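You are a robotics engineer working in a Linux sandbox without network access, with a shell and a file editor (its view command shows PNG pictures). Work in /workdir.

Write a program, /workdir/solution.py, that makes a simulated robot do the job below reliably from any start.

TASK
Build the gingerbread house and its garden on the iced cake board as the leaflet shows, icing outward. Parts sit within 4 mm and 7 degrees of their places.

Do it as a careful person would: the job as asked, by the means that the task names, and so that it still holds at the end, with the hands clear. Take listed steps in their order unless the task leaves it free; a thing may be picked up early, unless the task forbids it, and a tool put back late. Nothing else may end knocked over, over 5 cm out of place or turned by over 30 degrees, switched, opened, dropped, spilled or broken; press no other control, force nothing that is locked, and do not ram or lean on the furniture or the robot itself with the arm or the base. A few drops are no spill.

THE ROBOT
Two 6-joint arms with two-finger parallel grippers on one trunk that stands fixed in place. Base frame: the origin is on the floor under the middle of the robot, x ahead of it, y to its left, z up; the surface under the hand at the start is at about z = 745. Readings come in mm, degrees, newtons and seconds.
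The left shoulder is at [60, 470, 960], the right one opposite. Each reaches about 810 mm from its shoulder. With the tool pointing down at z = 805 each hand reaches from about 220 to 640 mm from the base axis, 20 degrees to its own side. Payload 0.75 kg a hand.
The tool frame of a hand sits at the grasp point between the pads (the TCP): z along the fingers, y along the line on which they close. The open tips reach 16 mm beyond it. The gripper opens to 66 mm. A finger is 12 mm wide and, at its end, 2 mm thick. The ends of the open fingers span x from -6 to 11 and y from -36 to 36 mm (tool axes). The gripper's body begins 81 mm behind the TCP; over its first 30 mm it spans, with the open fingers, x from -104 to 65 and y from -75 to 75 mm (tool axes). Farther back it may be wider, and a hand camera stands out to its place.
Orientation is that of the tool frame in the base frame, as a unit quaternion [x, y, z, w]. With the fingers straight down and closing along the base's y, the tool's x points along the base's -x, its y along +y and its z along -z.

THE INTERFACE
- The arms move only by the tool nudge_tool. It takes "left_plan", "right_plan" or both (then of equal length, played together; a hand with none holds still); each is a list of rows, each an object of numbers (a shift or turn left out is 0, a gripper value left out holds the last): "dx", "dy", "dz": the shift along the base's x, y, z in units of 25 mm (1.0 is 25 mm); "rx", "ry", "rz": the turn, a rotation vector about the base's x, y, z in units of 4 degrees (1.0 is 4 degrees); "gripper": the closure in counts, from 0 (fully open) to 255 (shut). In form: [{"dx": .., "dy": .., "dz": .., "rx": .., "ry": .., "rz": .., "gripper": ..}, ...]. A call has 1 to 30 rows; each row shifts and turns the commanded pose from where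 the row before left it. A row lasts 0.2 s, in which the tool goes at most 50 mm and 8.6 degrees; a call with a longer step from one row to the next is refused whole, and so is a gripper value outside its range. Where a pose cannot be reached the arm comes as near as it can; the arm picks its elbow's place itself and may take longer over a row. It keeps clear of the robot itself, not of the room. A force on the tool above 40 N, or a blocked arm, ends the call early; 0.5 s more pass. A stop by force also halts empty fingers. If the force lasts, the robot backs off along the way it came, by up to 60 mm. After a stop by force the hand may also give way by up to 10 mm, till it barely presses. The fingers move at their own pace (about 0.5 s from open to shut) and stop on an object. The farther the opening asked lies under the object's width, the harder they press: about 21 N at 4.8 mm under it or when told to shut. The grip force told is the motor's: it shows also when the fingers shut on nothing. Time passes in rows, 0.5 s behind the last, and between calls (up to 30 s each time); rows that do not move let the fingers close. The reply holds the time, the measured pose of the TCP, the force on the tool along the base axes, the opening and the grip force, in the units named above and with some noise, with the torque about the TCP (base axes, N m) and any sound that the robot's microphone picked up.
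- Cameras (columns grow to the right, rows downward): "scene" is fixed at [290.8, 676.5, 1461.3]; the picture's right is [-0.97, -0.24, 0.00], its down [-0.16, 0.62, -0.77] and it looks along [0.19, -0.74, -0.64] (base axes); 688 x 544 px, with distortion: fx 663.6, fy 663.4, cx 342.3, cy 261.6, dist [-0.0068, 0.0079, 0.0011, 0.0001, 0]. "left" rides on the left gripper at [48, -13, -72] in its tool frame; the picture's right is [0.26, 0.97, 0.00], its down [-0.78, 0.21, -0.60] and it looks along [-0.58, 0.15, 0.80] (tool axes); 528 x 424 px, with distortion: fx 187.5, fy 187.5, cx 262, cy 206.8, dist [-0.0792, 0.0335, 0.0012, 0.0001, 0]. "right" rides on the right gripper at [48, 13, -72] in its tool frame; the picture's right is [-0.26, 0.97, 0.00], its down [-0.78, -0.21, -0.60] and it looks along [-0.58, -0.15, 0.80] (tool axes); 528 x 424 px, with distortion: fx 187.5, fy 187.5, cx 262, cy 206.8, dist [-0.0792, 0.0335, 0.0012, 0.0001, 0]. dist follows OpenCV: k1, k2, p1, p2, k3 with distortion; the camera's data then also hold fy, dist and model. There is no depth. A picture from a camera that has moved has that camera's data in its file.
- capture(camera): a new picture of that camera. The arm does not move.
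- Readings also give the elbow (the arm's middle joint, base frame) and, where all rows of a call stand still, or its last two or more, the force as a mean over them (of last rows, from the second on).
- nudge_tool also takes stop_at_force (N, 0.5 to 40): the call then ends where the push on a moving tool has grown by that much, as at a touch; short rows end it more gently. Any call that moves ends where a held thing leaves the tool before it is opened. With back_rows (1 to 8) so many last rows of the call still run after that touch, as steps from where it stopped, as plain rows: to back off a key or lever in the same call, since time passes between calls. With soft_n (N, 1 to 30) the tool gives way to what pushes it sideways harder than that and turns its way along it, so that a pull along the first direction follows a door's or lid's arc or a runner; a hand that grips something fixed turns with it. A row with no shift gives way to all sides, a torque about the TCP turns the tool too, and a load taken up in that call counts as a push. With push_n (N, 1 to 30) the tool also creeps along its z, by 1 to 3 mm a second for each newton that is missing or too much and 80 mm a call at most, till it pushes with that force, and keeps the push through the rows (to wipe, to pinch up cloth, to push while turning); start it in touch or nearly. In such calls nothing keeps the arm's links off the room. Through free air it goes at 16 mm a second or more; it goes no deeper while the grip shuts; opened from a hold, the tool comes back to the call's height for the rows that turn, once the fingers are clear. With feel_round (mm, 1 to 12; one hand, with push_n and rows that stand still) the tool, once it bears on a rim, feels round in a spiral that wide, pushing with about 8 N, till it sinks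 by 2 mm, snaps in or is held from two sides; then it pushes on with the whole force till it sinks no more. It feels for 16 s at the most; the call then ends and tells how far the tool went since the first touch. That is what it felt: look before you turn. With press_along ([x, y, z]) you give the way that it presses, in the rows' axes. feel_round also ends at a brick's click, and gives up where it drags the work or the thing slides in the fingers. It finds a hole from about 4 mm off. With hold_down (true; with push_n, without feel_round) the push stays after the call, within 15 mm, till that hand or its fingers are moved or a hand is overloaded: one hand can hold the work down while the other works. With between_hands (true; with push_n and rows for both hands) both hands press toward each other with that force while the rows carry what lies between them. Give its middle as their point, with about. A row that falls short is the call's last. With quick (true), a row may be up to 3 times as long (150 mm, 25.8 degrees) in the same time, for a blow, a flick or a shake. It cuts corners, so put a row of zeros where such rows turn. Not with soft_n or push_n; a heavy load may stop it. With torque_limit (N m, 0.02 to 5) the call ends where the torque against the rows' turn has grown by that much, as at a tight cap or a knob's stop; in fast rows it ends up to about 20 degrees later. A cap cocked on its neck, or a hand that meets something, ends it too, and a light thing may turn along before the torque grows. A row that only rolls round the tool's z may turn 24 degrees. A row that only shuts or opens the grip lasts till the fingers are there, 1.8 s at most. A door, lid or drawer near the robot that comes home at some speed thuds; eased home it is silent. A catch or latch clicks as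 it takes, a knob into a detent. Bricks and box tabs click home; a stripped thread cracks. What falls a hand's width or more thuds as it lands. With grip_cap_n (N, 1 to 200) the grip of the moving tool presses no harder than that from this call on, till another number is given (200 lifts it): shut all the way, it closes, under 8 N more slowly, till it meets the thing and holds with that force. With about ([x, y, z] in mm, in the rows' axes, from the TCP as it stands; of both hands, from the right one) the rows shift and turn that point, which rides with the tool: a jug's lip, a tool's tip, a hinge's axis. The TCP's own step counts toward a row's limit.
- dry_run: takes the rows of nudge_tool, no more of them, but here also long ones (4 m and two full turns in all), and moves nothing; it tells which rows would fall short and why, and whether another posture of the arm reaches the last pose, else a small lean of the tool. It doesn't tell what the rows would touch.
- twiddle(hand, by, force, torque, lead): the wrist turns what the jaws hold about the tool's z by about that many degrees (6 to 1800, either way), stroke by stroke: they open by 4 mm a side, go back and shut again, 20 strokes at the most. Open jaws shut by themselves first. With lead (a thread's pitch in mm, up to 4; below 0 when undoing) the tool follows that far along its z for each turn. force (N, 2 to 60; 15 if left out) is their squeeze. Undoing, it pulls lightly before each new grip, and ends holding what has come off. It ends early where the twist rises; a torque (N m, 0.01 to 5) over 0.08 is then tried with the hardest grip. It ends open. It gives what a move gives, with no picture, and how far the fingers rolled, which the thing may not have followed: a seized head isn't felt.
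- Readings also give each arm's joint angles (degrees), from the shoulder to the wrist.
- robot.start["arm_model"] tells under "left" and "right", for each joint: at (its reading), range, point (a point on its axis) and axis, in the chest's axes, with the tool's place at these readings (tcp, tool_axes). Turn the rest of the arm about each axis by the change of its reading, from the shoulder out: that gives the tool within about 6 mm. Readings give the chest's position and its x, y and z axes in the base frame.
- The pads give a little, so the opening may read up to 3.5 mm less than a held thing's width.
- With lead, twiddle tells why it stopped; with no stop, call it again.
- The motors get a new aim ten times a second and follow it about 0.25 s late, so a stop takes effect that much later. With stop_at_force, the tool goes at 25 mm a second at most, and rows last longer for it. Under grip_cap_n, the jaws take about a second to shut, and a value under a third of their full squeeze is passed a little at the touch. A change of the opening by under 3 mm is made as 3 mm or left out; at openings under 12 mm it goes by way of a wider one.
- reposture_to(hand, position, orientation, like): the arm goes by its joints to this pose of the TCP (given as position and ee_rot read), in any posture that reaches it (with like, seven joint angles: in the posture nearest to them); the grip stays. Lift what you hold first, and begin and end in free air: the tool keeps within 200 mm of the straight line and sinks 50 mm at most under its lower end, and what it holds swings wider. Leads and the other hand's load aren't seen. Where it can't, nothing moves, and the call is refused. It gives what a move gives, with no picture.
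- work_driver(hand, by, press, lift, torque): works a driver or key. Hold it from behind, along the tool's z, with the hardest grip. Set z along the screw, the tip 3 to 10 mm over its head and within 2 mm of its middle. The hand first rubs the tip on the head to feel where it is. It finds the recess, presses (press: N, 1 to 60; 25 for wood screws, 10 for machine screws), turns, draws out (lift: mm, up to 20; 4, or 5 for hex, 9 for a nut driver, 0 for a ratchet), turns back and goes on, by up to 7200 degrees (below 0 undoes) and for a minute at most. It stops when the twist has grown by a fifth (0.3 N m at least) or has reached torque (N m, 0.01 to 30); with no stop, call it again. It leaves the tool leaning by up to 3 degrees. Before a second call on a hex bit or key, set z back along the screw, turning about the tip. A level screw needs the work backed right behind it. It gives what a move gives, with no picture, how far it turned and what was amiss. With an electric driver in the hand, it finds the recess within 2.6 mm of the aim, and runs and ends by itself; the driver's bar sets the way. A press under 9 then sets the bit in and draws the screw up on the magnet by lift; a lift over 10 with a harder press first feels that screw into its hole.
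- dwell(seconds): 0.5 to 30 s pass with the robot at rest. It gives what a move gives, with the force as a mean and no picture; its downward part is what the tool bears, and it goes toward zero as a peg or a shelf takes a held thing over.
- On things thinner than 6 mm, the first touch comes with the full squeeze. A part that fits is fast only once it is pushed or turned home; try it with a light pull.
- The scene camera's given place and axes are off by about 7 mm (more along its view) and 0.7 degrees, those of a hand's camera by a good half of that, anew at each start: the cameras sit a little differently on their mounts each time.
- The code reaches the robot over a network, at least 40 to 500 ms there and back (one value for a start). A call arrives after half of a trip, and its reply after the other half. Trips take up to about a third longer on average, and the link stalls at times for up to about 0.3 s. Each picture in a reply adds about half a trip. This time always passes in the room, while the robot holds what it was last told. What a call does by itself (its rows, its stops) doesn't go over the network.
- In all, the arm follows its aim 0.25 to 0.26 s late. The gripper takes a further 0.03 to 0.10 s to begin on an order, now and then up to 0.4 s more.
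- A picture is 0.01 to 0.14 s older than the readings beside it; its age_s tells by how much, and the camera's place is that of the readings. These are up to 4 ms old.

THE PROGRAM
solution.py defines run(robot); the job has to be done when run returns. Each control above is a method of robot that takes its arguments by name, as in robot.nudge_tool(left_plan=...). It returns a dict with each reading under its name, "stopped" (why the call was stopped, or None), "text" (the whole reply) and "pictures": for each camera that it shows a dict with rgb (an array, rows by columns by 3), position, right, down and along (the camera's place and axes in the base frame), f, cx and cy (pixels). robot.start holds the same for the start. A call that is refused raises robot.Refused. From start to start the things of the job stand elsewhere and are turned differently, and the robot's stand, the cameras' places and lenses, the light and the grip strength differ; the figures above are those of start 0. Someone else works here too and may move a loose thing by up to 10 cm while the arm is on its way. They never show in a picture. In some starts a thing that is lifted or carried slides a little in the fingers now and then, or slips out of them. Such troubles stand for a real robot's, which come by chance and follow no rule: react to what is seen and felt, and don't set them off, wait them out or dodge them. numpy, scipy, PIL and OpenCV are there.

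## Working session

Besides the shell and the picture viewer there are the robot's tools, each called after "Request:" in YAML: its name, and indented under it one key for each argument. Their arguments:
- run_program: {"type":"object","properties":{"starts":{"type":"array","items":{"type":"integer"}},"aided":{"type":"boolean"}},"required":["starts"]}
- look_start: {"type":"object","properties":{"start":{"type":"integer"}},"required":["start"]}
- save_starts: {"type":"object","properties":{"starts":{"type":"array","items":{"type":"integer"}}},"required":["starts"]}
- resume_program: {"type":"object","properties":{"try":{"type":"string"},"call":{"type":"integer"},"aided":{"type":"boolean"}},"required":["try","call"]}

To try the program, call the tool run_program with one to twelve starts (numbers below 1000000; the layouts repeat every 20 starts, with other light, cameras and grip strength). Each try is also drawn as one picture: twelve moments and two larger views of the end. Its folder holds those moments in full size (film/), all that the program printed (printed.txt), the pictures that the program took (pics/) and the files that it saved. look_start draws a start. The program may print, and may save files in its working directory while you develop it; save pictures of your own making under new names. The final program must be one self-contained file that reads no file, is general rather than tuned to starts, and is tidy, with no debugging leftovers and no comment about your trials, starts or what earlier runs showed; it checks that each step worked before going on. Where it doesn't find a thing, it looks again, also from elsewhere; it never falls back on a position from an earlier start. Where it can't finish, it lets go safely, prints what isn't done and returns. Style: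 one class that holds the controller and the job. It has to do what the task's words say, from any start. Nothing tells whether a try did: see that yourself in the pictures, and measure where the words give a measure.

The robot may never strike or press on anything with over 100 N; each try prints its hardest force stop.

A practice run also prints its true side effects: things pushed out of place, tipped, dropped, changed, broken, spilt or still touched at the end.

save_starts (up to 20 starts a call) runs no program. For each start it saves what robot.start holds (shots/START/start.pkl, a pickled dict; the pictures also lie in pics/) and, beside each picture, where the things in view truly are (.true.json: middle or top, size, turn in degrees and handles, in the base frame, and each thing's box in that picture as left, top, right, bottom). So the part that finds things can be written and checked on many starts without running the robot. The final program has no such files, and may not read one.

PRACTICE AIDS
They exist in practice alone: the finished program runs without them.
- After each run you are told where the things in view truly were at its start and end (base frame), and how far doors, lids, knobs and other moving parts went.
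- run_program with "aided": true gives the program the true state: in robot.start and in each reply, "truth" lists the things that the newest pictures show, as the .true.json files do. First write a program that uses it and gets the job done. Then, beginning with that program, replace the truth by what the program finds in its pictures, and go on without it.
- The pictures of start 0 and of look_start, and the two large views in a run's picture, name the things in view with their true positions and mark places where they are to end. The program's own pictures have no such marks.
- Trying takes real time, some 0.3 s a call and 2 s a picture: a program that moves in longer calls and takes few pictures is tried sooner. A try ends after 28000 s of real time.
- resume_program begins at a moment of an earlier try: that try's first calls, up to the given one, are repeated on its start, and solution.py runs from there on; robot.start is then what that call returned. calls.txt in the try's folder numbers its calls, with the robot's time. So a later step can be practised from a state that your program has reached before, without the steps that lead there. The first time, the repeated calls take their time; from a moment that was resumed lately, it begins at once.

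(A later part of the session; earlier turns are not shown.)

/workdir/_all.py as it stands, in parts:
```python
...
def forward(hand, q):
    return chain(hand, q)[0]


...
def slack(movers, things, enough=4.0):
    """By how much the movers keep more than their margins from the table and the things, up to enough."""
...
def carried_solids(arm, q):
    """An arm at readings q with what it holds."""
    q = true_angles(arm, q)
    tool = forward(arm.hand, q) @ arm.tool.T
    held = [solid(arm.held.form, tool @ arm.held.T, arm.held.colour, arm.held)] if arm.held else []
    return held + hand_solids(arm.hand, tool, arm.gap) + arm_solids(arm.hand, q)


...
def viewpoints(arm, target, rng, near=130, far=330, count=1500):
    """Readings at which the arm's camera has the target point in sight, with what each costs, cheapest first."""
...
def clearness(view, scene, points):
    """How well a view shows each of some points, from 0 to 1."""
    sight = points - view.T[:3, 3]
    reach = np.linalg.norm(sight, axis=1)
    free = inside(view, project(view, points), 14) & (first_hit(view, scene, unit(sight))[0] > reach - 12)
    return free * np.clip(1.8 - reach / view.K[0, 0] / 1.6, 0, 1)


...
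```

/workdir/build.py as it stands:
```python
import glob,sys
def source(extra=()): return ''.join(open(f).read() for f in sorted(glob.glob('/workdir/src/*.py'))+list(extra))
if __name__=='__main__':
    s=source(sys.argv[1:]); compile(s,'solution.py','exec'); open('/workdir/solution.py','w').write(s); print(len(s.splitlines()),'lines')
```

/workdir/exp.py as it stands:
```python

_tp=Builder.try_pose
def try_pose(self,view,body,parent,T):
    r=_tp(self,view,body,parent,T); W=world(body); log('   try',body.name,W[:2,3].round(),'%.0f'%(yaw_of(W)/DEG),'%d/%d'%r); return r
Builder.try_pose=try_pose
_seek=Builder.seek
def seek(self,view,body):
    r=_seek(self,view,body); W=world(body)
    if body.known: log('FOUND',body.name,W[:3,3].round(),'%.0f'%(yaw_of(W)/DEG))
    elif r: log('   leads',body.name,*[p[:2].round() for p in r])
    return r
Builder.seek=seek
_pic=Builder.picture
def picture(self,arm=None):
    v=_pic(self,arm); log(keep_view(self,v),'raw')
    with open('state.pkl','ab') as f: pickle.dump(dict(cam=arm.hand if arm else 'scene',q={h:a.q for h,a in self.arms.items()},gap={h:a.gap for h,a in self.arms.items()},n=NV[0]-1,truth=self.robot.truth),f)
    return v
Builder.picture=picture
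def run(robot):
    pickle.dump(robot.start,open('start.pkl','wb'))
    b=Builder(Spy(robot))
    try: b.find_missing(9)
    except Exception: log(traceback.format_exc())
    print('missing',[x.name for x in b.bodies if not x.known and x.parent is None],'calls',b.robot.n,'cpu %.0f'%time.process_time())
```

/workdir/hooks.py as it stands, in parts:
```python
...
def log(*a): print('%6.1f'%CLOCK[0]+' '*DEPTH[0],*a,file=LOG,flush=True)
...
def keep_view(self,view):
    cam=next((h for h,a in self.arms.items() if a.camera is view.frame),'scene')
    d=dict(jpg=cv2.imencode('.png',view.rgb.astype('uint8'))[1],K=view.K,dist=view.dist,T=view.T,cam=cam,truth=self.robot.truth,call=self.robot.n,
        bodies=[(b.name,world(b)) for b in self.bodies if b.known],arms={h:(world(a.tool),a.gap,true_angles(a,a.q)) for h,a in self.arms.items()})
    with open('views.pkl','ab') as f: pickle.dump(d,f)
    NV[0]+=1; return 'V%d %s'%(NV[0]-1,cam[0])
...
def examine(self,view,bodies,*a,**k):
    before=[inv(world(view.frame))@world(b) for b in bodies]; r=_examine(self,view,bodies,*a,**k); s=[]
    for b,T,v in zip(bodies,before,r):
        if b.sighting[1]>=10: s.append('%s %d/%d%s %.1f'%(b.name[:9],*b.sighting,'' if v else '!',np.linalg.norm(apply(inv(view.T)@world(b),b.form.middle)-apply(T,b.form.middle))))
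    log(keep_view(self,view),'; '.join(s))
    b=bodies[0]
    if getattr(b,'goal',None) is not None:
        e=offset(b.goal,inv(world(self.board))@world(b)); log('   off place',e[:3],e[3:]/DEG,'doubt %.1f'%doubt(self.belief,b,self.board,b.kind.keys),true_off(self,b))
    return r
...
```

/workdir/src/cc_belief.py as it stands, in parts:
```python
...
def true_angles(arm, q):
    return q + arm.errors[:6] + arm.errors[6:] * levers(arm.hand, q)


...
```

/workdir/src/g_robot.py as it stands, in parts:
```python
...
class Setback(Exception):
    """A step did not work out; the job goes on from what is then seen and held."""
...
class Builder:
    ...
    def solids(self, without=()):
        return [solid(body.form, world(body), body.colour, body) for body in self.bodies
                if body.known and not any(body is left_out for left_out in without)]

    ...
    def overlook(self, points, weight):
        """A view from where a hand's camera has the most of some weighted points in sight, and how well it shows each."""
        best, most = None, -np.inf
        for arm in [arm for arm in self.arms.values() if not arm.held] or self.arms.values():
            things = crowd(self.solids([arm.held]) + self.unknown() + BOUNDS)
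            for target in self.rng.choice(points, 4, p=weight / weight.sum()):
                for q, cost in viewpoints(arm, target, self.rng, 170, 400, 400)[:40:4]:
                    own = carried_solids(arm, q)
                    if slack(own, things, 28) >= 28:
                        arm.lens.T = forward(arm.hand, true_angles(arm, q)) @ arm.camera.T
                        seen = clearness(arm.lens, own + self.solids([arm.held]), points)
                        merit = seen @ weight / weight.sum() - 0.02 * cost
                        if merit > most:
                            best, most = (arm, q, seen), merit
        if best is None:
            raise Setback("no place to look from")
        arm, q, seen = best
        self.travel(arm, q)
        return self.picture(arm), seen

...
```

Request:
run_program:
  starts: [0,1,2,3,4,5,6,7,8,10]
  aided: true

```text
start 0: the program ran to its end; ended at 13 s after 5 calls; force stops 0; side effects: none; picture: runs/014_start0/film.png
truly, at the start (base frame, mm): iced cake board middle [506.0, -51.0, 756.0], turned -4.0 degrees; gingerbread wall middle [429.0, 231.0, 782.0], turned -78.0 degrees; door gable middle [531.0, 252.0, 817.0], turned -78.0 degrees; gingerbread roof panel middle [632.0, 274.0, 803.0], turned -78.0 degrees; gingerbread wall middle [480.0, 242.0, 782.0], turned -78.0 degrees; window gable middle [582.0, 263.0, 817.0], turned -78.0 degrees; gingerbread roof panel middle [683.0, 285.0, 803.0], turned -78.0 degrees; green tree cookie middle [485.0, -318.0, 788.0], turned -80.0 degrees; white tree cookie middle [584.0, -300.0, 796.0], turned -80.0 degrees; green tree cookie middle [534.0, -309.0, 788.0], turned -80.0 degrees; white tree cookie middle [633.0, -292.0, 796.0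], turned -80.0 degrees; peppermint stick middle [564.0, -395.0, 768.0], turned -90.0 degrees; lollipop middle [364.0, -512.0, 753.0], turned -170.0 degrees; lollipop middle [420.0, -574.0, 753.0], turned 172.0 degrees; red gumdrop middle [350.0, -268.0, 756.0], turned 36.0 degrees; yellow gumdrop middle [314.0, -418.0, 756.0], turned 123.0 degrees
truly, at the end (base frame, mm): iced cake board middle [506.0, -51.0, 756.0], turned -4.0 degrees; gingerbread wall middle [429.0, 231.0, 782.0], turned -78.0 degrees; door gable middle [531.0, 252.0, 817.0], turned -78.0 degrees; gingerbread roof panel middle [632.0, 274.0, 803.0], turned -78.0 degrees; gingerbread wall middle [480.0, 242.0, 782.0], turned -78.0 degrees; window gable middle [582.0, 263.0, 817.0], turned -78.0 degrees; gingerbread roof panel middle [683.0, 285.0, 803.0], turned -78.0 degrees; green tree cookie middle [485.0, -318.0, 788.0], turned -80.0 degrees; white tree cookie middle [584.0, -300.0, 796.0], turned -80.0 degrees; green tree cookie middle [534.0, -309.0, 788.0], turned -80.0 degrees; white tree cookie middle [633.0, -292.0, 796.0], turned -80.0 degrees; peppermint stick middle [564.0, -395.0, 768.0], turned -90.0 degrees; lollipop middle [364.0, -512.0, 753.0], turned -170.0 degrees; lollipop middle [420.0, -574.0, 753.0], turned 172.0 degrees; red gumdrop middle [350.0, -268.0, 756.0], turned 36.0 degrees; yellow gumdrop middle [314.0, -418.0, 756.0], turned 123.0 degrees
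missing ['board', 'leaflet', 'panel rack', 'tree rack', 'candy board', 'lollipop', 'lollipop', 'red gumdrop', 'yellow gumdrop', 'green gumdrop'] calls 5 cpu 2

start 1: the program ran to its end; ended at 14 s after 5 calls; force stops 0; side effects: none; picture: runs/014_start1/film.png
truly, at the start (base frame, mm): iced cake board middle [452.0, 55.0, 756.0], turned -180.0 degrees; gingerbread wall middle [387.0, 367.0, 782.0], turned -90.0 degrees; door gable middle [491.0, 367.0, 817.0], turned -90.0 degrees; gingerbread roof panel middle [595.0, 368.0, 803.0], turned -90.0 degrees; gingerbread wall middle [439.0, 367.0, 782.0], turned -90.0 degrees; window gable middle [543.0, 368.0, 817.0], turned -90.0 degrees; gingerbread roof panel middle [647.0, 368.0, 803.0], turned -90.0 degrees; green tree cookie middle [393.0, -194.0, 788.0], turned -92.0 degrees; white tree cookie middle [493.0, -197.0, 796.0], turned -92.0 degrees; green tree cookie middle [443.0, -195.0, 788.0], turned -92.0 degrees; white tree cookie middle [543.0, -199.0, 796.0], turned -92.0 degrees; peppermint stick middle [508.0, -296.0, 768.0], turned -88.0 degrees; lollipop middle [295.0, -132.0, 753.0], turned 52.0 degrees; lollipop middle [636.0, -200.0, 753.0], turned 77.0 degrees; red gumdrop middle [619.0, -388.0, 756.0], turned 57.0 degrees; yellow gumdrop middle [302.0, -336.0, 756.0], turned 103.0 degrees
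truly, at the end (base frame, mm): iced cake board middle [452.0, 55.0, 756.0], turned -180.0 degrees; gingerbread wall middle [387.0, 367.0, 782.0], turned -90.0 degrees; door gable middle [491.0, 367.0, 817.0], turned -90.0 degrees; gingerbread roof panel middle [595.0, 368.0, 803.0], turned -90.0 degrees; gingerbread wall middle [439.0, 367.0, 782.0], turned -90.0 degrees; window gable middle [543.0, 368.0, 817.0], turned -90.0 degrees; gingerbread roof panel middle [647.0, 368.0, 803.0], turned -90.0 degrees; green tree cookie middle [393.0, -194.0, 788.0], turned -92.0 degrees; white tree cookie middle [493.0, -197.0, 796.0], turned -92.0 degrees; green tree cookie middle [443.0, -195.0, 788.0], turned -92.0 degrees; white tree cookie middle [543.0, -199.0, 796.0], turned -92.0 degrees; peppermint stick middle [508.0, -296.0, 768.0], turned -88.0 degrees; lollipop middle [295.0, -132.0, 753.0], turned 52.0 degrees; lollipop middle [636.0, -200.0, 753.0], turned 77.0 degrees; red gumdrop middle [619.0, -388.0, 756.0], turned 57.0 degrees; green gumdrop middle [608.0, -107.0, 756.0], turned 65.0 degrees
missing ['board', 'leaflet', 'panel rack', 'tree rack', 'candy board', 'lollipop', 'lollipop', 'red gumdrop', 'yellow gumdrop', 'green gumdrop'] calls 5 cpu 2

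start 2: the program ran to its end; ended at 14 s after 5 calls; force stops 0; side effects: none; picture: runs/014_start2/film.png
truly, at the start (base frame, mm): iced cake board middle [513.0, -57.0, 756.0], turned -99.0 degrees; gingerbread wall middle [430.0, 278.0, 782.0], turned -97.0 degrees; door gable middle [533.0, 265.0, 817.0], turned -97.0 degrees; gingerbread roof panel middle [637.0, 252.0, 803.0], turned -97.0 degrees; gingerbread wall middle [482.0, 271.0, 782.0], turned -97.0 degrees; window gable middle [585.0, 259.0, 817.0], turned -97.0 degrees; gingerbread roof panel middle [688.0, 246.0, 803.0], turned -97.0 degrees; green tree cookie middle [362.0, -292.0, 788.0], turned -89.0 degrees; white tree cookie middle [462.0, -290.0, 796.0], turned -89.0 degrees; green tree cookie middle [412.0, -291.0, 788.0], turned -89.0 degrees; white tree cookie middle [512.0, -289.0, 796.0], turned -89.0 degrees; peppermint stick middle [540.0, -381.0, 768.0], turned -79.0 degrees; lollipop middle [318.0, -386.0, 753.0], turned 14.0 degrees; lollipop middle [642.0, -271.0, 753.0], turned -6.0 degrees; red gumdrop middle [313.0, -229.0, 756.0], turned -177.0 degrees; yellow gumdrop middle [582.0, -533.0, 756.0], turned 73.0 degrees
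truly, at the end (base frame, mm): iced cake board middle [513.0, -57.0, 756.0], turned -99.0 degrees; gingerbread wall middle [430.0, 278.0, 782.0], turned -97.0 degrees; door gable middle [533.0, 265.0, 817.0], turned -97.0 degrees; gingerbread roof panel middle [637.0, 252.0, 803.0], turned -97.0 degrees; gingerbread wall middle [482.0, 271.0, 782.0], turned -97.0 degrees; window gable middle [585.0, 259.0, 817.0], turned -97.0 degrees; gingerbread roof panel middle [688.0, 246.0, 803.0], turned -97.0 degrees; green tree cookie middle [362.0, -292.0, 788.0], turned -89.0 degrees; white tree cookie middle [462.0, -290.0, 796.0], turned -89.0 degrees; green tree cookie middle [412.0, -291.0, 788.0], turned -89.0 degrees; peppermint stick middle [540.0, -381.0, 768.0], turned -79.0 degrees; lollipop middle [318.0, -386.0, 753.0], turned 14.0 degrees; red gumdrop middle [313.0, -229.0, 756.0], turned -177.0 degrees; yellow gumdrop middle [582.0, -533.0, 756.0], turned 73.0 degrees; green gumdrop middle [379.0, -516.0, 756.0], turned -36.0 degrees; card divider middle [354.0, -720.0, 767.0], turned -90.0 degrees
missing ['board', 'leaflet', 'panel rack', 'tree rack', 'candy board', 'lollipop', 'lollipop', 'red gumdrop', 'yellow gumdrop', 'green gumdrop'] calls 5 cpu 2

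start 3: the program ran to its end; ended at 14 s after 5 calls; force stops 0; side effects: none; picture: runs/014_start3/film.png
truly, at the start (base frame, mm): iced cake board middle [488.0, -112.0, 756.0], turned -90.0 degrees; gingerbread wall middle [303.0, 237.0, 782.0], turned -98.0 degrees; door gable middle [405.0, 222.0, 817.0], turned -98.0 degrees; gingerbread roof panel middle [508.0, 207.0, 803.0], turned -98.0 degrees; gingerbread wall middle [354.0, 230.0, 782.0], turned -98.0 degrees; window gable middle [457.0, 215.0, 817.0], turned -98.0 degrees; gingerbread roof panel middle [560.0, 200.0, 803.0], turned -98.0 degrees; green tree cookie middle [397.0, -371.0, 788.0], turned -84.0 degrees; white tree cookie middle [497.0, -361.0, 796.0], turned -84.0 degrees; green tree cookie middle [447.0, -366.0, 788.0], turned -84.0 degrees; white tree cookie middle [546.0, -356.0, 796.0], turned -84.0 degrees; peppermint stick middle [514.0, -445.0, 768.0], turned -90.0 degrees; lollipop middle [692.0, -272.0, 753.0], turned 169.0 degrees; lollipop middle [393.0, -575.0, 753.0], turned 11.0 degrees; red gumdrop middle [308.0, -324.0, 756.0], turned -87.0 degrees; yellow gumdrop middle [298.0, -439.0, 756.0], turned -49.0 degrees
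truly, at the end (base frame, mm): iced cake board middle [488.0, -112.0, 756.0], turned -90.0 degrees; gingerbread wall middle [303.0, 237.0, 782.0], turned -98.0 degrees; door gable middle [405.0, 222.0, 817.0], turned -98.0 degrees; gingerbread roof panel middle [508.0, 207.0, 803.0], turned -98.0 degrees; gingerbread wall middle [354.0, 230.0, 782.0], turned -98.0 degrees; window gable middle [457.0, 215.0, 817.0], turned -98.0 degrees; gingerbread roof panel middle [560.0, 200.0, 803.0], turned -98.0 degrees; green tree cookie middle [397.0, -371.0, 788.0], turned -84.0 degrees; white tree cookie middle [497.0, -361.0, 796.0], turned -84.0 degrees; green tree cookie middle [447.0, -366.0, 788.0], turned -84.0 degrees; white tree cookie middle [546.0, -356.0, 796.0], turned -84.0 degrees; peppermint stick middle [514.0, -445.0, 768.0], turned -90.0 degrees; lollipop middle [692.0, -272.0, 753.0], turned 169.0 degrees; lollipop middle [393.0, -575.0, 753.0], turned 11.0 degrees; red gumdrop middle [308.0, -324.0, 756.0], turned -87.0 degrees; yellow gumdrop middle [298.0, -439.0, 756.0], turned -49.0 degrees
missing ['board', 'leaflet', 'panel rack', 'tree rack', 'candy board', 'lollipop', 'lollipop', 'red gumdrop', 'yellow gumdrop', 'green gumdrop'] calls 5 cpu 2

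start 4: the program ran to its end; ended at 14 s after 5 calls; force stops 0; side effects: none; picture: runs/014_start4/film.png
truly, at the start (base frame, mm): iced cake board middle [448.0, 34.0, 756.0], turned 86.0 degrees; gingerbread wall middle [317.0, 299.0, 782.0], turned -94.0 degrees; door gable middle [420.0, 292.0, 817.0], turned -94.0 degrees; gingerbread roof panel middle [524.0, 285.0, 803.0], turned -94.0 degrees; gingerbread wall middle [368.0, 296.0, 782.0], turned -94.0 degrees; window gable middle [472.0, 289.0, 817.0], turned -94.0 degrees; gingerbread roof panel middle [576.0, 282.0, 803.0], turned -94.0 degrees; green tree cookie middle [455.0, -252.0, 788.0], turned -84.0 degrees; white tree cookie middle [554.0, -242.0, 796.0], turned -84.0 degrees; green tree cookie middle [504.0, -247.0, 788.0], turned -84.0 degrees; white tree cookie middle [604.0, -237.0, 796.0], turned -84.0 degrees; peppermint stick middle [612.0, -370.0, 768.0], turned -105.0 degrees; lollipop middle [317.0, -506.0, 753.0], turned -118.0 degrees; lollipop middle [338.0, -298.0, 753.0], turned 114.0 degrees; red gumdrop middle [275.0, -362.0, 756.0], turned 147.0 degrees; yellow gumdrop middle [448.0, -167.0, 756.0], turned -85.0 degrees
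truly, at the end (base frame, mm): iced cake board middle [448.0, 34.0, 756.0], turned 86.0 degrees; gingerbread wall middle [317.0, 299.0, 782.0], turned -94.0 degrees; door gable middle [420.0, 292.0, 817.0], turned -94.0 degrees; gingerbread roof panel middle [524.0, 285.0, 803.0], turned -94.0 degrees; gingerbread wall middle [368.0, 296.0, 782.0], turned -94.0 degrees; window gable middle [472.0, 289.0, 817.0], turned -94.0 degrees; gingerbread roof panel middle [576.0, 282.0, 803.0], turned -94.0 degrees; green tree cookie middle [455.0, -252.0, 788.0], turned -84.0 degrees; white tree cookie middle [554.0, -242.0, 796.0], turned -84.0 degrees; green tree cookie middle [504.0, -247.0, 788.0], turned -84.0 degrees; white tree cookie middle [604.0, -237.0, 796.0], turned -84.0 degrees; lollipop middle [317.0, -506.0, 753.0], turned -118.0 degrees; lollipop middle [338.0, -298.0, 753.0], turned 114.0 degrees; red gumdrop middle [275.0, -362.0, 756.0], turned 147.0 degrees; yellow gumdrop middle [448.0, -167.0, 756.0], turned -85.0 degrees; green gumdrop middle [355.0, -167.0, 756.0], turned 125.0 degrees
missing ['board', 'leaflet', 'panel rack', 'tree rack', 'candy board', 'lollipop', 'lollipop', 'red gumdrop', 'yellow gumdrop', 'green gumdrop'] calls 5 cpu 2

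start 5: the program ran to its end; ended at 14 s after 5 calls; force stops 0; side effects: none; picture: runs/014_start5/film.png
truly, at the start (base frame, mm): iced cake board middle [452.0, 86.0, 756.0], turned -167.0 degrees; gingerbread wall middle [338.0, 312.0, 782.0], turned -84.0 degrees; door gable middle [442.0, 322.0, 817.0], turned -84.0 degrees; gingerbread roof panel middle [545.0, 332.0, 803.0], turned -84.0 degrees; gingerbread wall middle [390.0, 317.0, 782.0], turned -84.0 degrees; window gable middle [493.0, 327.0, 817.0], turned -84.0 degrees; gingerbread roof panel middle [597.0, 337.0, 803.0], turned -84.0 degrees; green tree cookie middle [448.0, -212.0, 788.0], turned -68.0 degrees; white tree cookie middle [541.0, -175.0, 796.0], turned -68.0 degrees; green tree cookie middle [495.0, -194.0, 788.0], turned -68.0 degrees; white tree cookie middle [588.0, -157.0, 796.0], turned -68.0 degrees; peppermint stick middle [457.0, -315.0, 768.0], turned -85.0 degrees; lollipop middle [724.0, -302.0, 753.0], turned -52.0 degrees; lollipop middle [300.0, -113.0, 753.0], turned 41.0 degrees; red gumdrop middle [518.0, -486.0, 756.0], turned 142.0 degrees; yellow gumdrop middle [426.0, -238.0, 756.0], turned 127.0 degrees
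truly, at the end (base frame, mm): iced cake board middle [452.0, 86.0, 756.0], turned -167.0 degrees; gingerbread wall middle [338.0, 312.0, 782.0], turned -84.0 degrees; door gable middle [442.0, 322.0, 817.0], turned -84.0 degrees; gingerbread roof panel middle [545.0, 332.0, 803.0], turned -84.0 degrees; gingerbread wall middle [390.0, 317.0, 782.0], turned -84.0 degrees; window gable middle [493.0, 327.0, 817.0], turned -84.0 degrees; gingerbread roof panel middle [597.0, 337.0, 803.0], turned -84.0 degrees; green tree cookie middle [448.0, -212.0, 788.0], turned -68.0 degrees; white tree cookie middle [541.0, -175.0, 796.0], turned -68.0 degrees; green tree cookie middle [495.0, -194.0, 788.0], turned -68.0 degrees; white tree cookie middle [588.0, -157.0, 796.0], turned -68.0 degrees; peppermint stick middle [457.0, -315.0, 768.0], turned -85.0 degrees; lollipop middle [724.0, -302.0, 753.0], turned -52.0 degrees; lollipop middle [300.0, -113.0, 753.0], turned 41.0 degrees; red gumdrop middle [518.0, -486.0, 756.0], turned 142.0 degrees; yellow gumdrop middle [426.0, -238.0, 756.0], turned 127.0 degrees
missing ['board', 'leaflet', 'panel rack', 'tree rack', 'candy board', 'lollipop', 'lollipop', 'red gumdrop', 'yellow gumdrop', 'green gumdrop'] calls 5 cpu 2

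start 6: the program ran to its end; ended at 14 s after 5 calls; force stops 0; side effects: none; picture: runs/014_start6/film.png
truly, at the start (base frame, mm): iced cake board middle [434.0, -19.0, 756.0], turned 8.0 degrees; gingerbread wall middle [302.0, 209.0, 782.0], turned -71.0 degrees; door gable middle [400.0, 242.0, 817.0], turned -71.0 degrees; gingerbread roof panel middle [499.0, 276.0, 803.0], turned -71.0 degrees; gingerbread wall middle [351.0, 225.0, 782.0], turned -71.0 degrees; window gable middle [450.0, 259.0, 817.0], turned -71.0 degrees; gingerbread roof panel middle [548.0, 293.0, 803.0], turned -71.0 degrees; green tree cookie middle [420.0, -263.0, 788.0], turned -94.0 degrees; white tree cookie middle [520.0, -270.0, 796.0], turned -94.0 degrees; green tree cookie middle [470.0, -266.0, 788.0], turned -94.0 degrees; white tree cookie middle [570.0, -273.0, 796.0], turned -94.0 degrees; peppermint stick middle [513.0, -351.0, 768.0], turned -86.0 degrees; lollipop middle [715.0, -187.0, 753.0], turned -1.0 degrees; lollipop middle [324.0, -257.0, 753.0], turned -23.0 degrees; red gumdrop middle [316.0, -478.0, 756.0], turned -154.0 degrees; yellow gumdrop middle [327.0, -189.0, 756.0], turned 21.0 degrees
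truly, at the end (base frame, mm): iced cake board middle [434.0, -19.0, 756.0], turned 8.0 degrees; gingerbread wall middle [302.0, 209.0, 782.0], turned -71.0 degrees; door gable middle [400.0, 242.0, 817.0], turned -71.0 degrees; gingerbread roof panel middle [499.0, 276.0, 803.0], turned -71.0 degrees; gingerbread wall middle [351.0, 225.0, 782.0], turned -71.0 degrees; window gable middle [450.0, 259.0, 817.0], turned -71.0 degrees; gingerbread roof panel middle [548.0, 293.0, 803.0], turned -71.0 degrees; green tree cookie middle [420.0, -263.0, 788.0], turned -94.0 degrees; white tree cookie middle [520.0, -270.0, 796.0], turned -94.0 degrees; green tree cookie middle [470.0, -266.0, 788.0], turned -94.0 degrees; white tree cookie middle [570.0, -273.0, 796.0], turned -94.0 degrees; peppermint stick middle [513.0, -351.0, 768.0], turned -86.0 degrees; lollipop middle [715.0, -187.0, 753.0], turned -1.0 degrees; lollipop middle [324.0, -257.0, 753.0], turned -23.0 degrees; red gumdrop middle [316.0, -478.0, 756.0], turned -154.0 degrees; yellow gumdrop middle [327.0, -189.0, 756.0], turned 21.0 degrees
missing ['board', 'leaflet', 'panel rack', 'tree rack', 'candy board', 'lollipop', 'lollipop', 'red gumdrop', 'yellow gumdrop', 'green gumdrop'] calls 5 cpu 2

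start 7: the program ran to its end; ended at 15 s after 5 calls; force stops 0; side effects: none; picture: runs/014_start7/film.png
truly, at the start (base frame, mm): iced cake board middle [502.0, -19.0, 756.0], turned -30.0 degrees; gingerbread wall middle [343.0, 244.0, 782.0], turned -85.0 degrees; door gable middle [447.0, 253.0, 817.0], turned -85.0 degrees; gingerbread roof panel middle [550.0, 262.0, 803.0], turned -85.0 degrees; gingerbread wall middle [395.0, 249.0, 782.0], turned -85.0 degrees; window gable middle [499.0, 257.0, 817.0], turned -85.0 degrees; gingerbread roof panel middle [602.0, 266.0, 803.0], turned -85.0 degrees; green tree cookie middle [423.0, -314.0, 788.0], turned -64.0 degrees; white tree cookie middle [513.0, -270.0, 796.0], turned -64.0 degrees; green tree cookie middle [468.0, -292.0, 788.0], turned -64.0 degrees; white tree cookie middle [558.0, -248.0, 796.0], turned -64.0 degrees; peppermint stick middle [564.0, -395.0, 768.0], turned -90.0 degrees; lollipop middle [655.0, -249.0, 753.0], turned 115.0 degrees; lollipop middle [623.0, -561.0, 753.0], turned -164.0 degrees; red gumdrop middle [393.0, -513.0, 756.0], turned -53.0 degrees; yellow gumdrop middle [305.0, -351.0, 756.0], turned -56.0 degrees
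truly, at the end (base frame, mm): iced cake board middle [502.0, -19.0, 756.0], turned -30.0 degrees; gingerbread wall middle [343.0, 244.0, 782.0], turned -85.0 degrees; door gable middle [447.0, 253.0, 817.0], turned -85.0 degrees; gingerbread roof panel middle [550.0, 262.0, 803.0], turned -85.0 degrees; gingerbread wall middle [395.0, 249.0, 782.0], turned -85.0 degrees; window gable middle [499.0, 257.0, 817.0], turned -85.0 degrees; gingerbread roof panel middle [602.0, 266.0, 803.0], turned -85.0 degrees; white tree cookie middle [513.0, -270.0, 796.0], turned -64.0 degrees; green tree cookie middle [468.0, -292.0, 788.0], turned -64.0 degrees; white tree cookie middle [558.0, -248.0, 796.0], turned -64.0 degrees; peppermint stick middle [564.0, -395.0, 768.0], turned -90.0 degrees; lollipop middle [655.0, -249.0, 753.0], turned 115.0 degrees; lollipop middle [623.0, -561.0, 753.0], turned -164.0 degrees; red gumdrop middle [393.0, -513.0, 756.0], turned -53.0 degrees; yellow gumdrop middle [305.0, -351.0, 756.0], turned -56.0 degrees; card divider middle [354.0, -720.0, 767.0], turned -90.0 degrees
missing ['board', 'leaflet', 'panel rack', 'tree rack', 'candy board', 'lollipop', 'lollipop', 'red gumdrop', 'yellow gumdrop', 'green gumdrop'] calls 5 cpu 2

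start 8: the program ran to its end; ended at 11 s after 5 calls; force stops 0; side effects: none; picture: runs/014_start8/film.png
truly, at the start (base frame, mm): iced cake board middle [534.0, 25.0, 756.0], turned 91.0 degrees; gingerbread wall middle [403.0, 324.0, 782.0], turned -96.0 degrees; door gable middle [507.0, 314.0, 817.0], turned -96.0 degrees; gingerbread roof panel middle [610.0, 303.0, 803.0], turned -96.0 degrees; gingerbread wall middle [455.0, 319.0, 782.0], turned -96.0 degrees; window gable middle [558.0, 308.0, 817.0], turned -96.0 degrees; gingerbread roof panel middle [662.0, 298.0, 803.0], turned -96.0 degrees; green tree cookie middle [433.0, -200.0, 788.0], turned -93.0 degrees; white tree cookie middle [533.0, -205.0, 796.0], turned -93.0 degrees; green tree cookie middle [483.0, -203.0, 788.0], turned -93.0 degrees; white tree cookie middle [583.0, -207.0, 796.0], turned -93.0 degrees; peppermint stick middle [498.0, -298.0, 768.0], turned -89.0 degrees; lollipop middle [374.0, 0.0, 753.0], turned -37.0 degrees; lollipop middle [656.0, -179.0, 753.0], turned 5.0 degrees; red gumdrop middle [431.0, -431.0, 756.0], turned -17.0 degrees; yellow gumdrop middle [531.0, -428.0, 756.0], turned 124.0 degrees
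truly, at the end (base frame, mm): iced cake board middle [534.0, 25.0, 756.0], turned 91.0 degrees; gingerbread wall middle [403.0, 324.0, 782.0], turned -96.0 degrees; door gable middle [507.0, 314.0, 817.0], turned -96.0 degrees; gingerbread roof panel middle [610.0, 303.0, 803.0], turned -96.0 degrees; gingerbread wall middle [455.0, 319.0, 782.0], turned -96.0 degrees; window gable middle [558.0, 308.0, 817.0], turned -96.0 degrees; gingerbread roof panel middle [662.0, 298.0, 803.0], turned -96.0 degrees; green tree cookie middle [433.0, -200.0, 788.0], turned -93.0 degrees; white tree cookie middle [533.0, -205.0, 796.0], turned -93.0 degrees; green tree cookie middle [483.0, -203.0, 788.0], turned -93.0 degrees; white tree cookie middle [583.0, -207.0, 796.0], turned -93.0 degrees; peppermint stick middle [498.0, -298.0, 768.0], turned -89.0 degrees; lollipop middle [374.0, 0.0, 753.0], turned -37.0 degrees; lollipop middle [656.0, -179.0, 753.0], turned 5.0 degrees; red gumdrop middle [431.0, -431.0, 756.0], turned -17.0 degrees; yellow gumdrop middle [531.0, -428.0, 756.0], turned 124.0 degrees
missing ['board', 'leaflet', 'panel rack', 'tree rack', 'candy board', 'lollipop', 'lollipop', 'red gumdrop', 'yellow gumdrop', 'green gumdrop'] calls 5 cpu 2

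start 10: the program ran to its end; ended at 13 s after 5 calls; force stops 0; side effects: none; picture: runs/014_start10/film.png
truly, at the start (base frame, mm): iced cake board middle [482.0, 63.0, 756.0], turned -178.0 degrees; gingerbread wall middle [383.0, 333.0, 782.0], turned -97.0 degrees; door gable middle [486.0, 321.0, 817.0], turned -97.0 degrees; gingerbread roof panel middle [589.0, 308.0, 803.0], turned -97.0 degrees; gingerbread wall middle [434.0, 327.0, 782.0], turned -97.0 degrees; window gable middle [537.0, 315.0, 817.0], turned -97.0 degrees; gingerbread roof panel middle [641.0, 302.0, 803.0], turned -97.0 degrees; green tree cookie middle [311.0, -246.0, 788.0], turned -74.0 degrees; white tree cookie middle [408.0, -218.0, 796.0], turned -74.0 degrees; green tree cookie middle [360.0, -232.0, 788.0], turned -74.0 degrees; white tree cookie middle [456.0, -205.0, 796.0], turned -74.0 degrees; peppermint stick middle [546.0, -334.0, 768.0], turned -87.0 degrees; lollipop middle [516.0, -97.0, 753.0], turned 77.0 degrees; lollipop middle [632.0, -457.0, 753.0], turned -53.0 degrees; red gumdrop middle [341.0, -469.0, 756.0], turned 12.0 degrees; yellow gumdrop middle [599.0, -90.0, 756.0], turned -68.0 degrees
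truly, at the end (base frame, mm): iced cake board middle [482.0, 63.0, 756.0], turned -178.0 degrees; gingerbread wall middle [383.0, 333.0, 782.0], turned -97.0 degrees; door gable middle [486.0, 321.0, 817.0], turned -97.0 degrees; gingerbread roof panel middle [589.0, 308.0, 803.0], turned -97.0 degrees; gingerbread wall middle [434.0, 327.0, 782.0], turned -97.0 degrees; window gable middle [537.0, 315.0, 817.0], turned -97.0 degrees; gingerbread roof panel middle [641.0, 302.0, 803.0], turned -97.0 degrees; green tree cookie middle [311.0, -246.0, 788.0], turned -74.0 degrees; white tree cookie middle [408.0, -218.0, 796.0], turned -74.0 degrees; green tree cookie middle [360.0, -232.0, 788.0], turned -74.0 degrees; white tree cookie middle [456.0, -205.0, 796.0], turned -74.0 degrees; peppermint stick middle [546.0, -334.0, 768.0], turned -87.0 degrees; lollipop middle [516.0, -97.0, 753.0], turned 77.0 degrees; lollipop middle [632.0, -457.0, 753.0], turned -53.0 degrees; red gumdrop middle [341.0, -469.0, 756.0], turned 12.0 degrees; yellow gumdrop middle [599.0, -90.0, 756.0], turned -68.0 degrees
missing ['board', 'leaflet', 'panel rack', 'tree rack', 'candy board', 'lollipop', 'lollipop', 'red gumdrop', 'yellow gumdrop', 'green gumdrop'] calls 5 cpu 2
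```

```bash
cd /workdir && tail -8 runs/014_start0/log.txt | cut -c1-200
```

```text
  File "solution.py", line 1808, in find_missing
    self.examine(view, [s.body for s in self.solids() if not self.holder(s.body)])
    ~~~~~~~~~~~~^^^^^^^^^^^^^^^^^^^^^^^^^^^^^^^^^^^^^^^^^^^^^^^^^^^^^^^^^^^^^^^^^^
  File "solution.py", line 2241, in examine
    b=bodies[0]
      ~~~~~~^^^
IndexError: list index out of range
```

```bash
cd /workdir && python - <<'E'
s=open('hooks.py').read()
s=s.replace("    b=bodies[0]\n","    b=bodies[0] if bodies else None\n")
s=s.replace("    log(keep_view(self,view),'; '.join(s))","    log(keep_view(self,view),'; '.join(s))")
open('hooks.py','w').write(s)
E
sed -i "s/v=_pic(self,arm); log(keep_view(self,v),'raw')/v=_pic(self,arm)/; s/n=NV\[0\]-1/n=NV[0]/" exp.py; python build.py hooks.py exp.py; time python fake.py 9; grep -v try /tmp/fake9/log.txt | cut -c1-170 | head -40
```

```text
2285 lines
missing ['panel rack', 'candy board', 'lollipop', 'lollipop', 'red gumdrop', 'yellow gumdrop', 'green gumdrop'] calls 7 cpu 21
   0.0 #0 find_missing 9
   0.0  #0 retire left
   0.0   #0 travel left 
   6.5  #2 retire right
   6.5   #2 travel right 
  12.4  V0 s 
  12.4  FOUND board [425.   2. 758.] 1
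  12.4  FOUND leaflet [683.  55. 746.] -81
  12.4  FOUND tree rack [ 514. -267.  745.] -96
  12.4     leads lollipop [ 642. -587.] [ 494. -582.] [ 531. -163.] [ 506. -582.] [ 464. -615.]
  12.4     leads lollipop [ 639. -588.] [ 497. -582.] [ 531. -166.] [ 557. -584.] [ 467. -585.]
  12.4     leads yellow gumdrop [327. 295.] [ 515. -276.] [ 461. -276.] [ 466. -372.] [427. 322.]
  12.4     leads green gumdrop [ 545. -462.] [ 291. -613.] [ 333. -612.] [ 375. -615.] [ 589. -604.]
  12.4  #5 overlook  
  12.4   #5 travel right 
  16.5  V1 r tree rack 35/35 0.0; green tre 21/21 0.0; green tre 18/18 0.0; white tre 11/11 0.0
  16.5     leads lollipop [ 384. -537.] [ 382. -383.] [ 383. -381.]
  16.5     leads lollipop [ 385. -539.] [ 382. -539.] [ 385. -537.]
  16.5     leads yellow gumdrop [ 466. -273.] [ 362. -469.] [ 422. -224.] [ 333. -564.] [ 322. -615.]
  16.5     leads green gumdrop [ 341. -588.] [ 316. -572.] [ 305. -381.] [ 331. -408.]
  16.5  #7 overlook  
  16.5   SETBACK no place to look from
  16.5 Traceback (most recent call last):
  File "/workdir/solution.py", line 2283, in run
         ~~~~~~~~~~~~~~^^^
  File "/workdir/solution.py", line 2203, in g
                ~^^^^^^^^^^^^^
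  File "/workdir/solution.py", line 1806, in find_missing
    view, seen = self.overlook(points, unseen + leads)
                 ~~~~~~~~~~~~~^^^^^^^^^^^^^^^^^^^^^^^^
  File "/workdir/solution.py", line 2203, in g
                ~^^^^^^^^^^^^^
  File "/workdir/solution.py", line 1704, in overlook
    raise Setback("no place to look from")
Setback: no place to look from

real	0m12.264s
user	0m20.429s
sys	0m0.965s
```

```bash
cd /workdir && python - <<'E'
g='src/g_robot.py'; s=open(g).read()
a=s.index("            for target in self.rng.choice(points, 4"); b=s.index("        if best is None:\n            raise Setback(\"no place to look from\")")
s=s[:a]+'''            for target in self.rng.choice(points, 4, p=weight / weight.sum()):
                free = ((q, cost) for q, cost in viewpoints(arm, target, self.rng, 170, 420, 500)
                        if slack(carried_solids(arm, q), things, 28) >= 28)
                for q, cost in itertools.islice(free, 0, 24, 3):
                    arm.lens.T = forward(arm.hand, true_angles(arm, q)) @ arm.camera.T
                    seen = clearness(arm.lens, carried_solids(arm, q) + self.solids([arm.held]), points)
                    merit = seen @ weight / weight.sum() - 0.02 * cost
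                    if merit > most:
                        best, most = (arm, q, seen), merit
'''+s[b:]
open(g,'w').write(s)
E
python build.py hooks.py exp.py; time python fake.py 9; grep -v "try\|leads" /tmp/fake9/log.txt | cut -c1-170 | tail -12
```

```text
2285 lines
missing ['panel rack', 'candy board', 'lollipop', 'lollipop', 'red gumdrop', 'green gumdrop'] calls 22 cpu 89
  43.8   #20 travel right 
  46.9  V8 r board 84/84 0.0; leaflet 35/35 0.0; tree rack 24/24 0.0; green tre 16/16 0.0; white tre 16/16 0.0; white tre 12/12 0.0
  46.9  SETBACK the panel rack is not to be seen
  46.9 Traceback (most recent call last):
  File "/workdir/solution.py", line 2283, in run
         ~~~~~~~~~~~~~~^^^
  File "/workdir/solution.py", line 2203, in g
                ~^^^^^^^^^^^^^
  File "/workdir/solution.py", line 1814, in find_missing
    raise Setback(f"the {self.missing()[0].name} is not to be seen")
Setback: the panel rack is not to be seen

real	0m53.635s
user	1m26.293s
sys	0m2.921s
```

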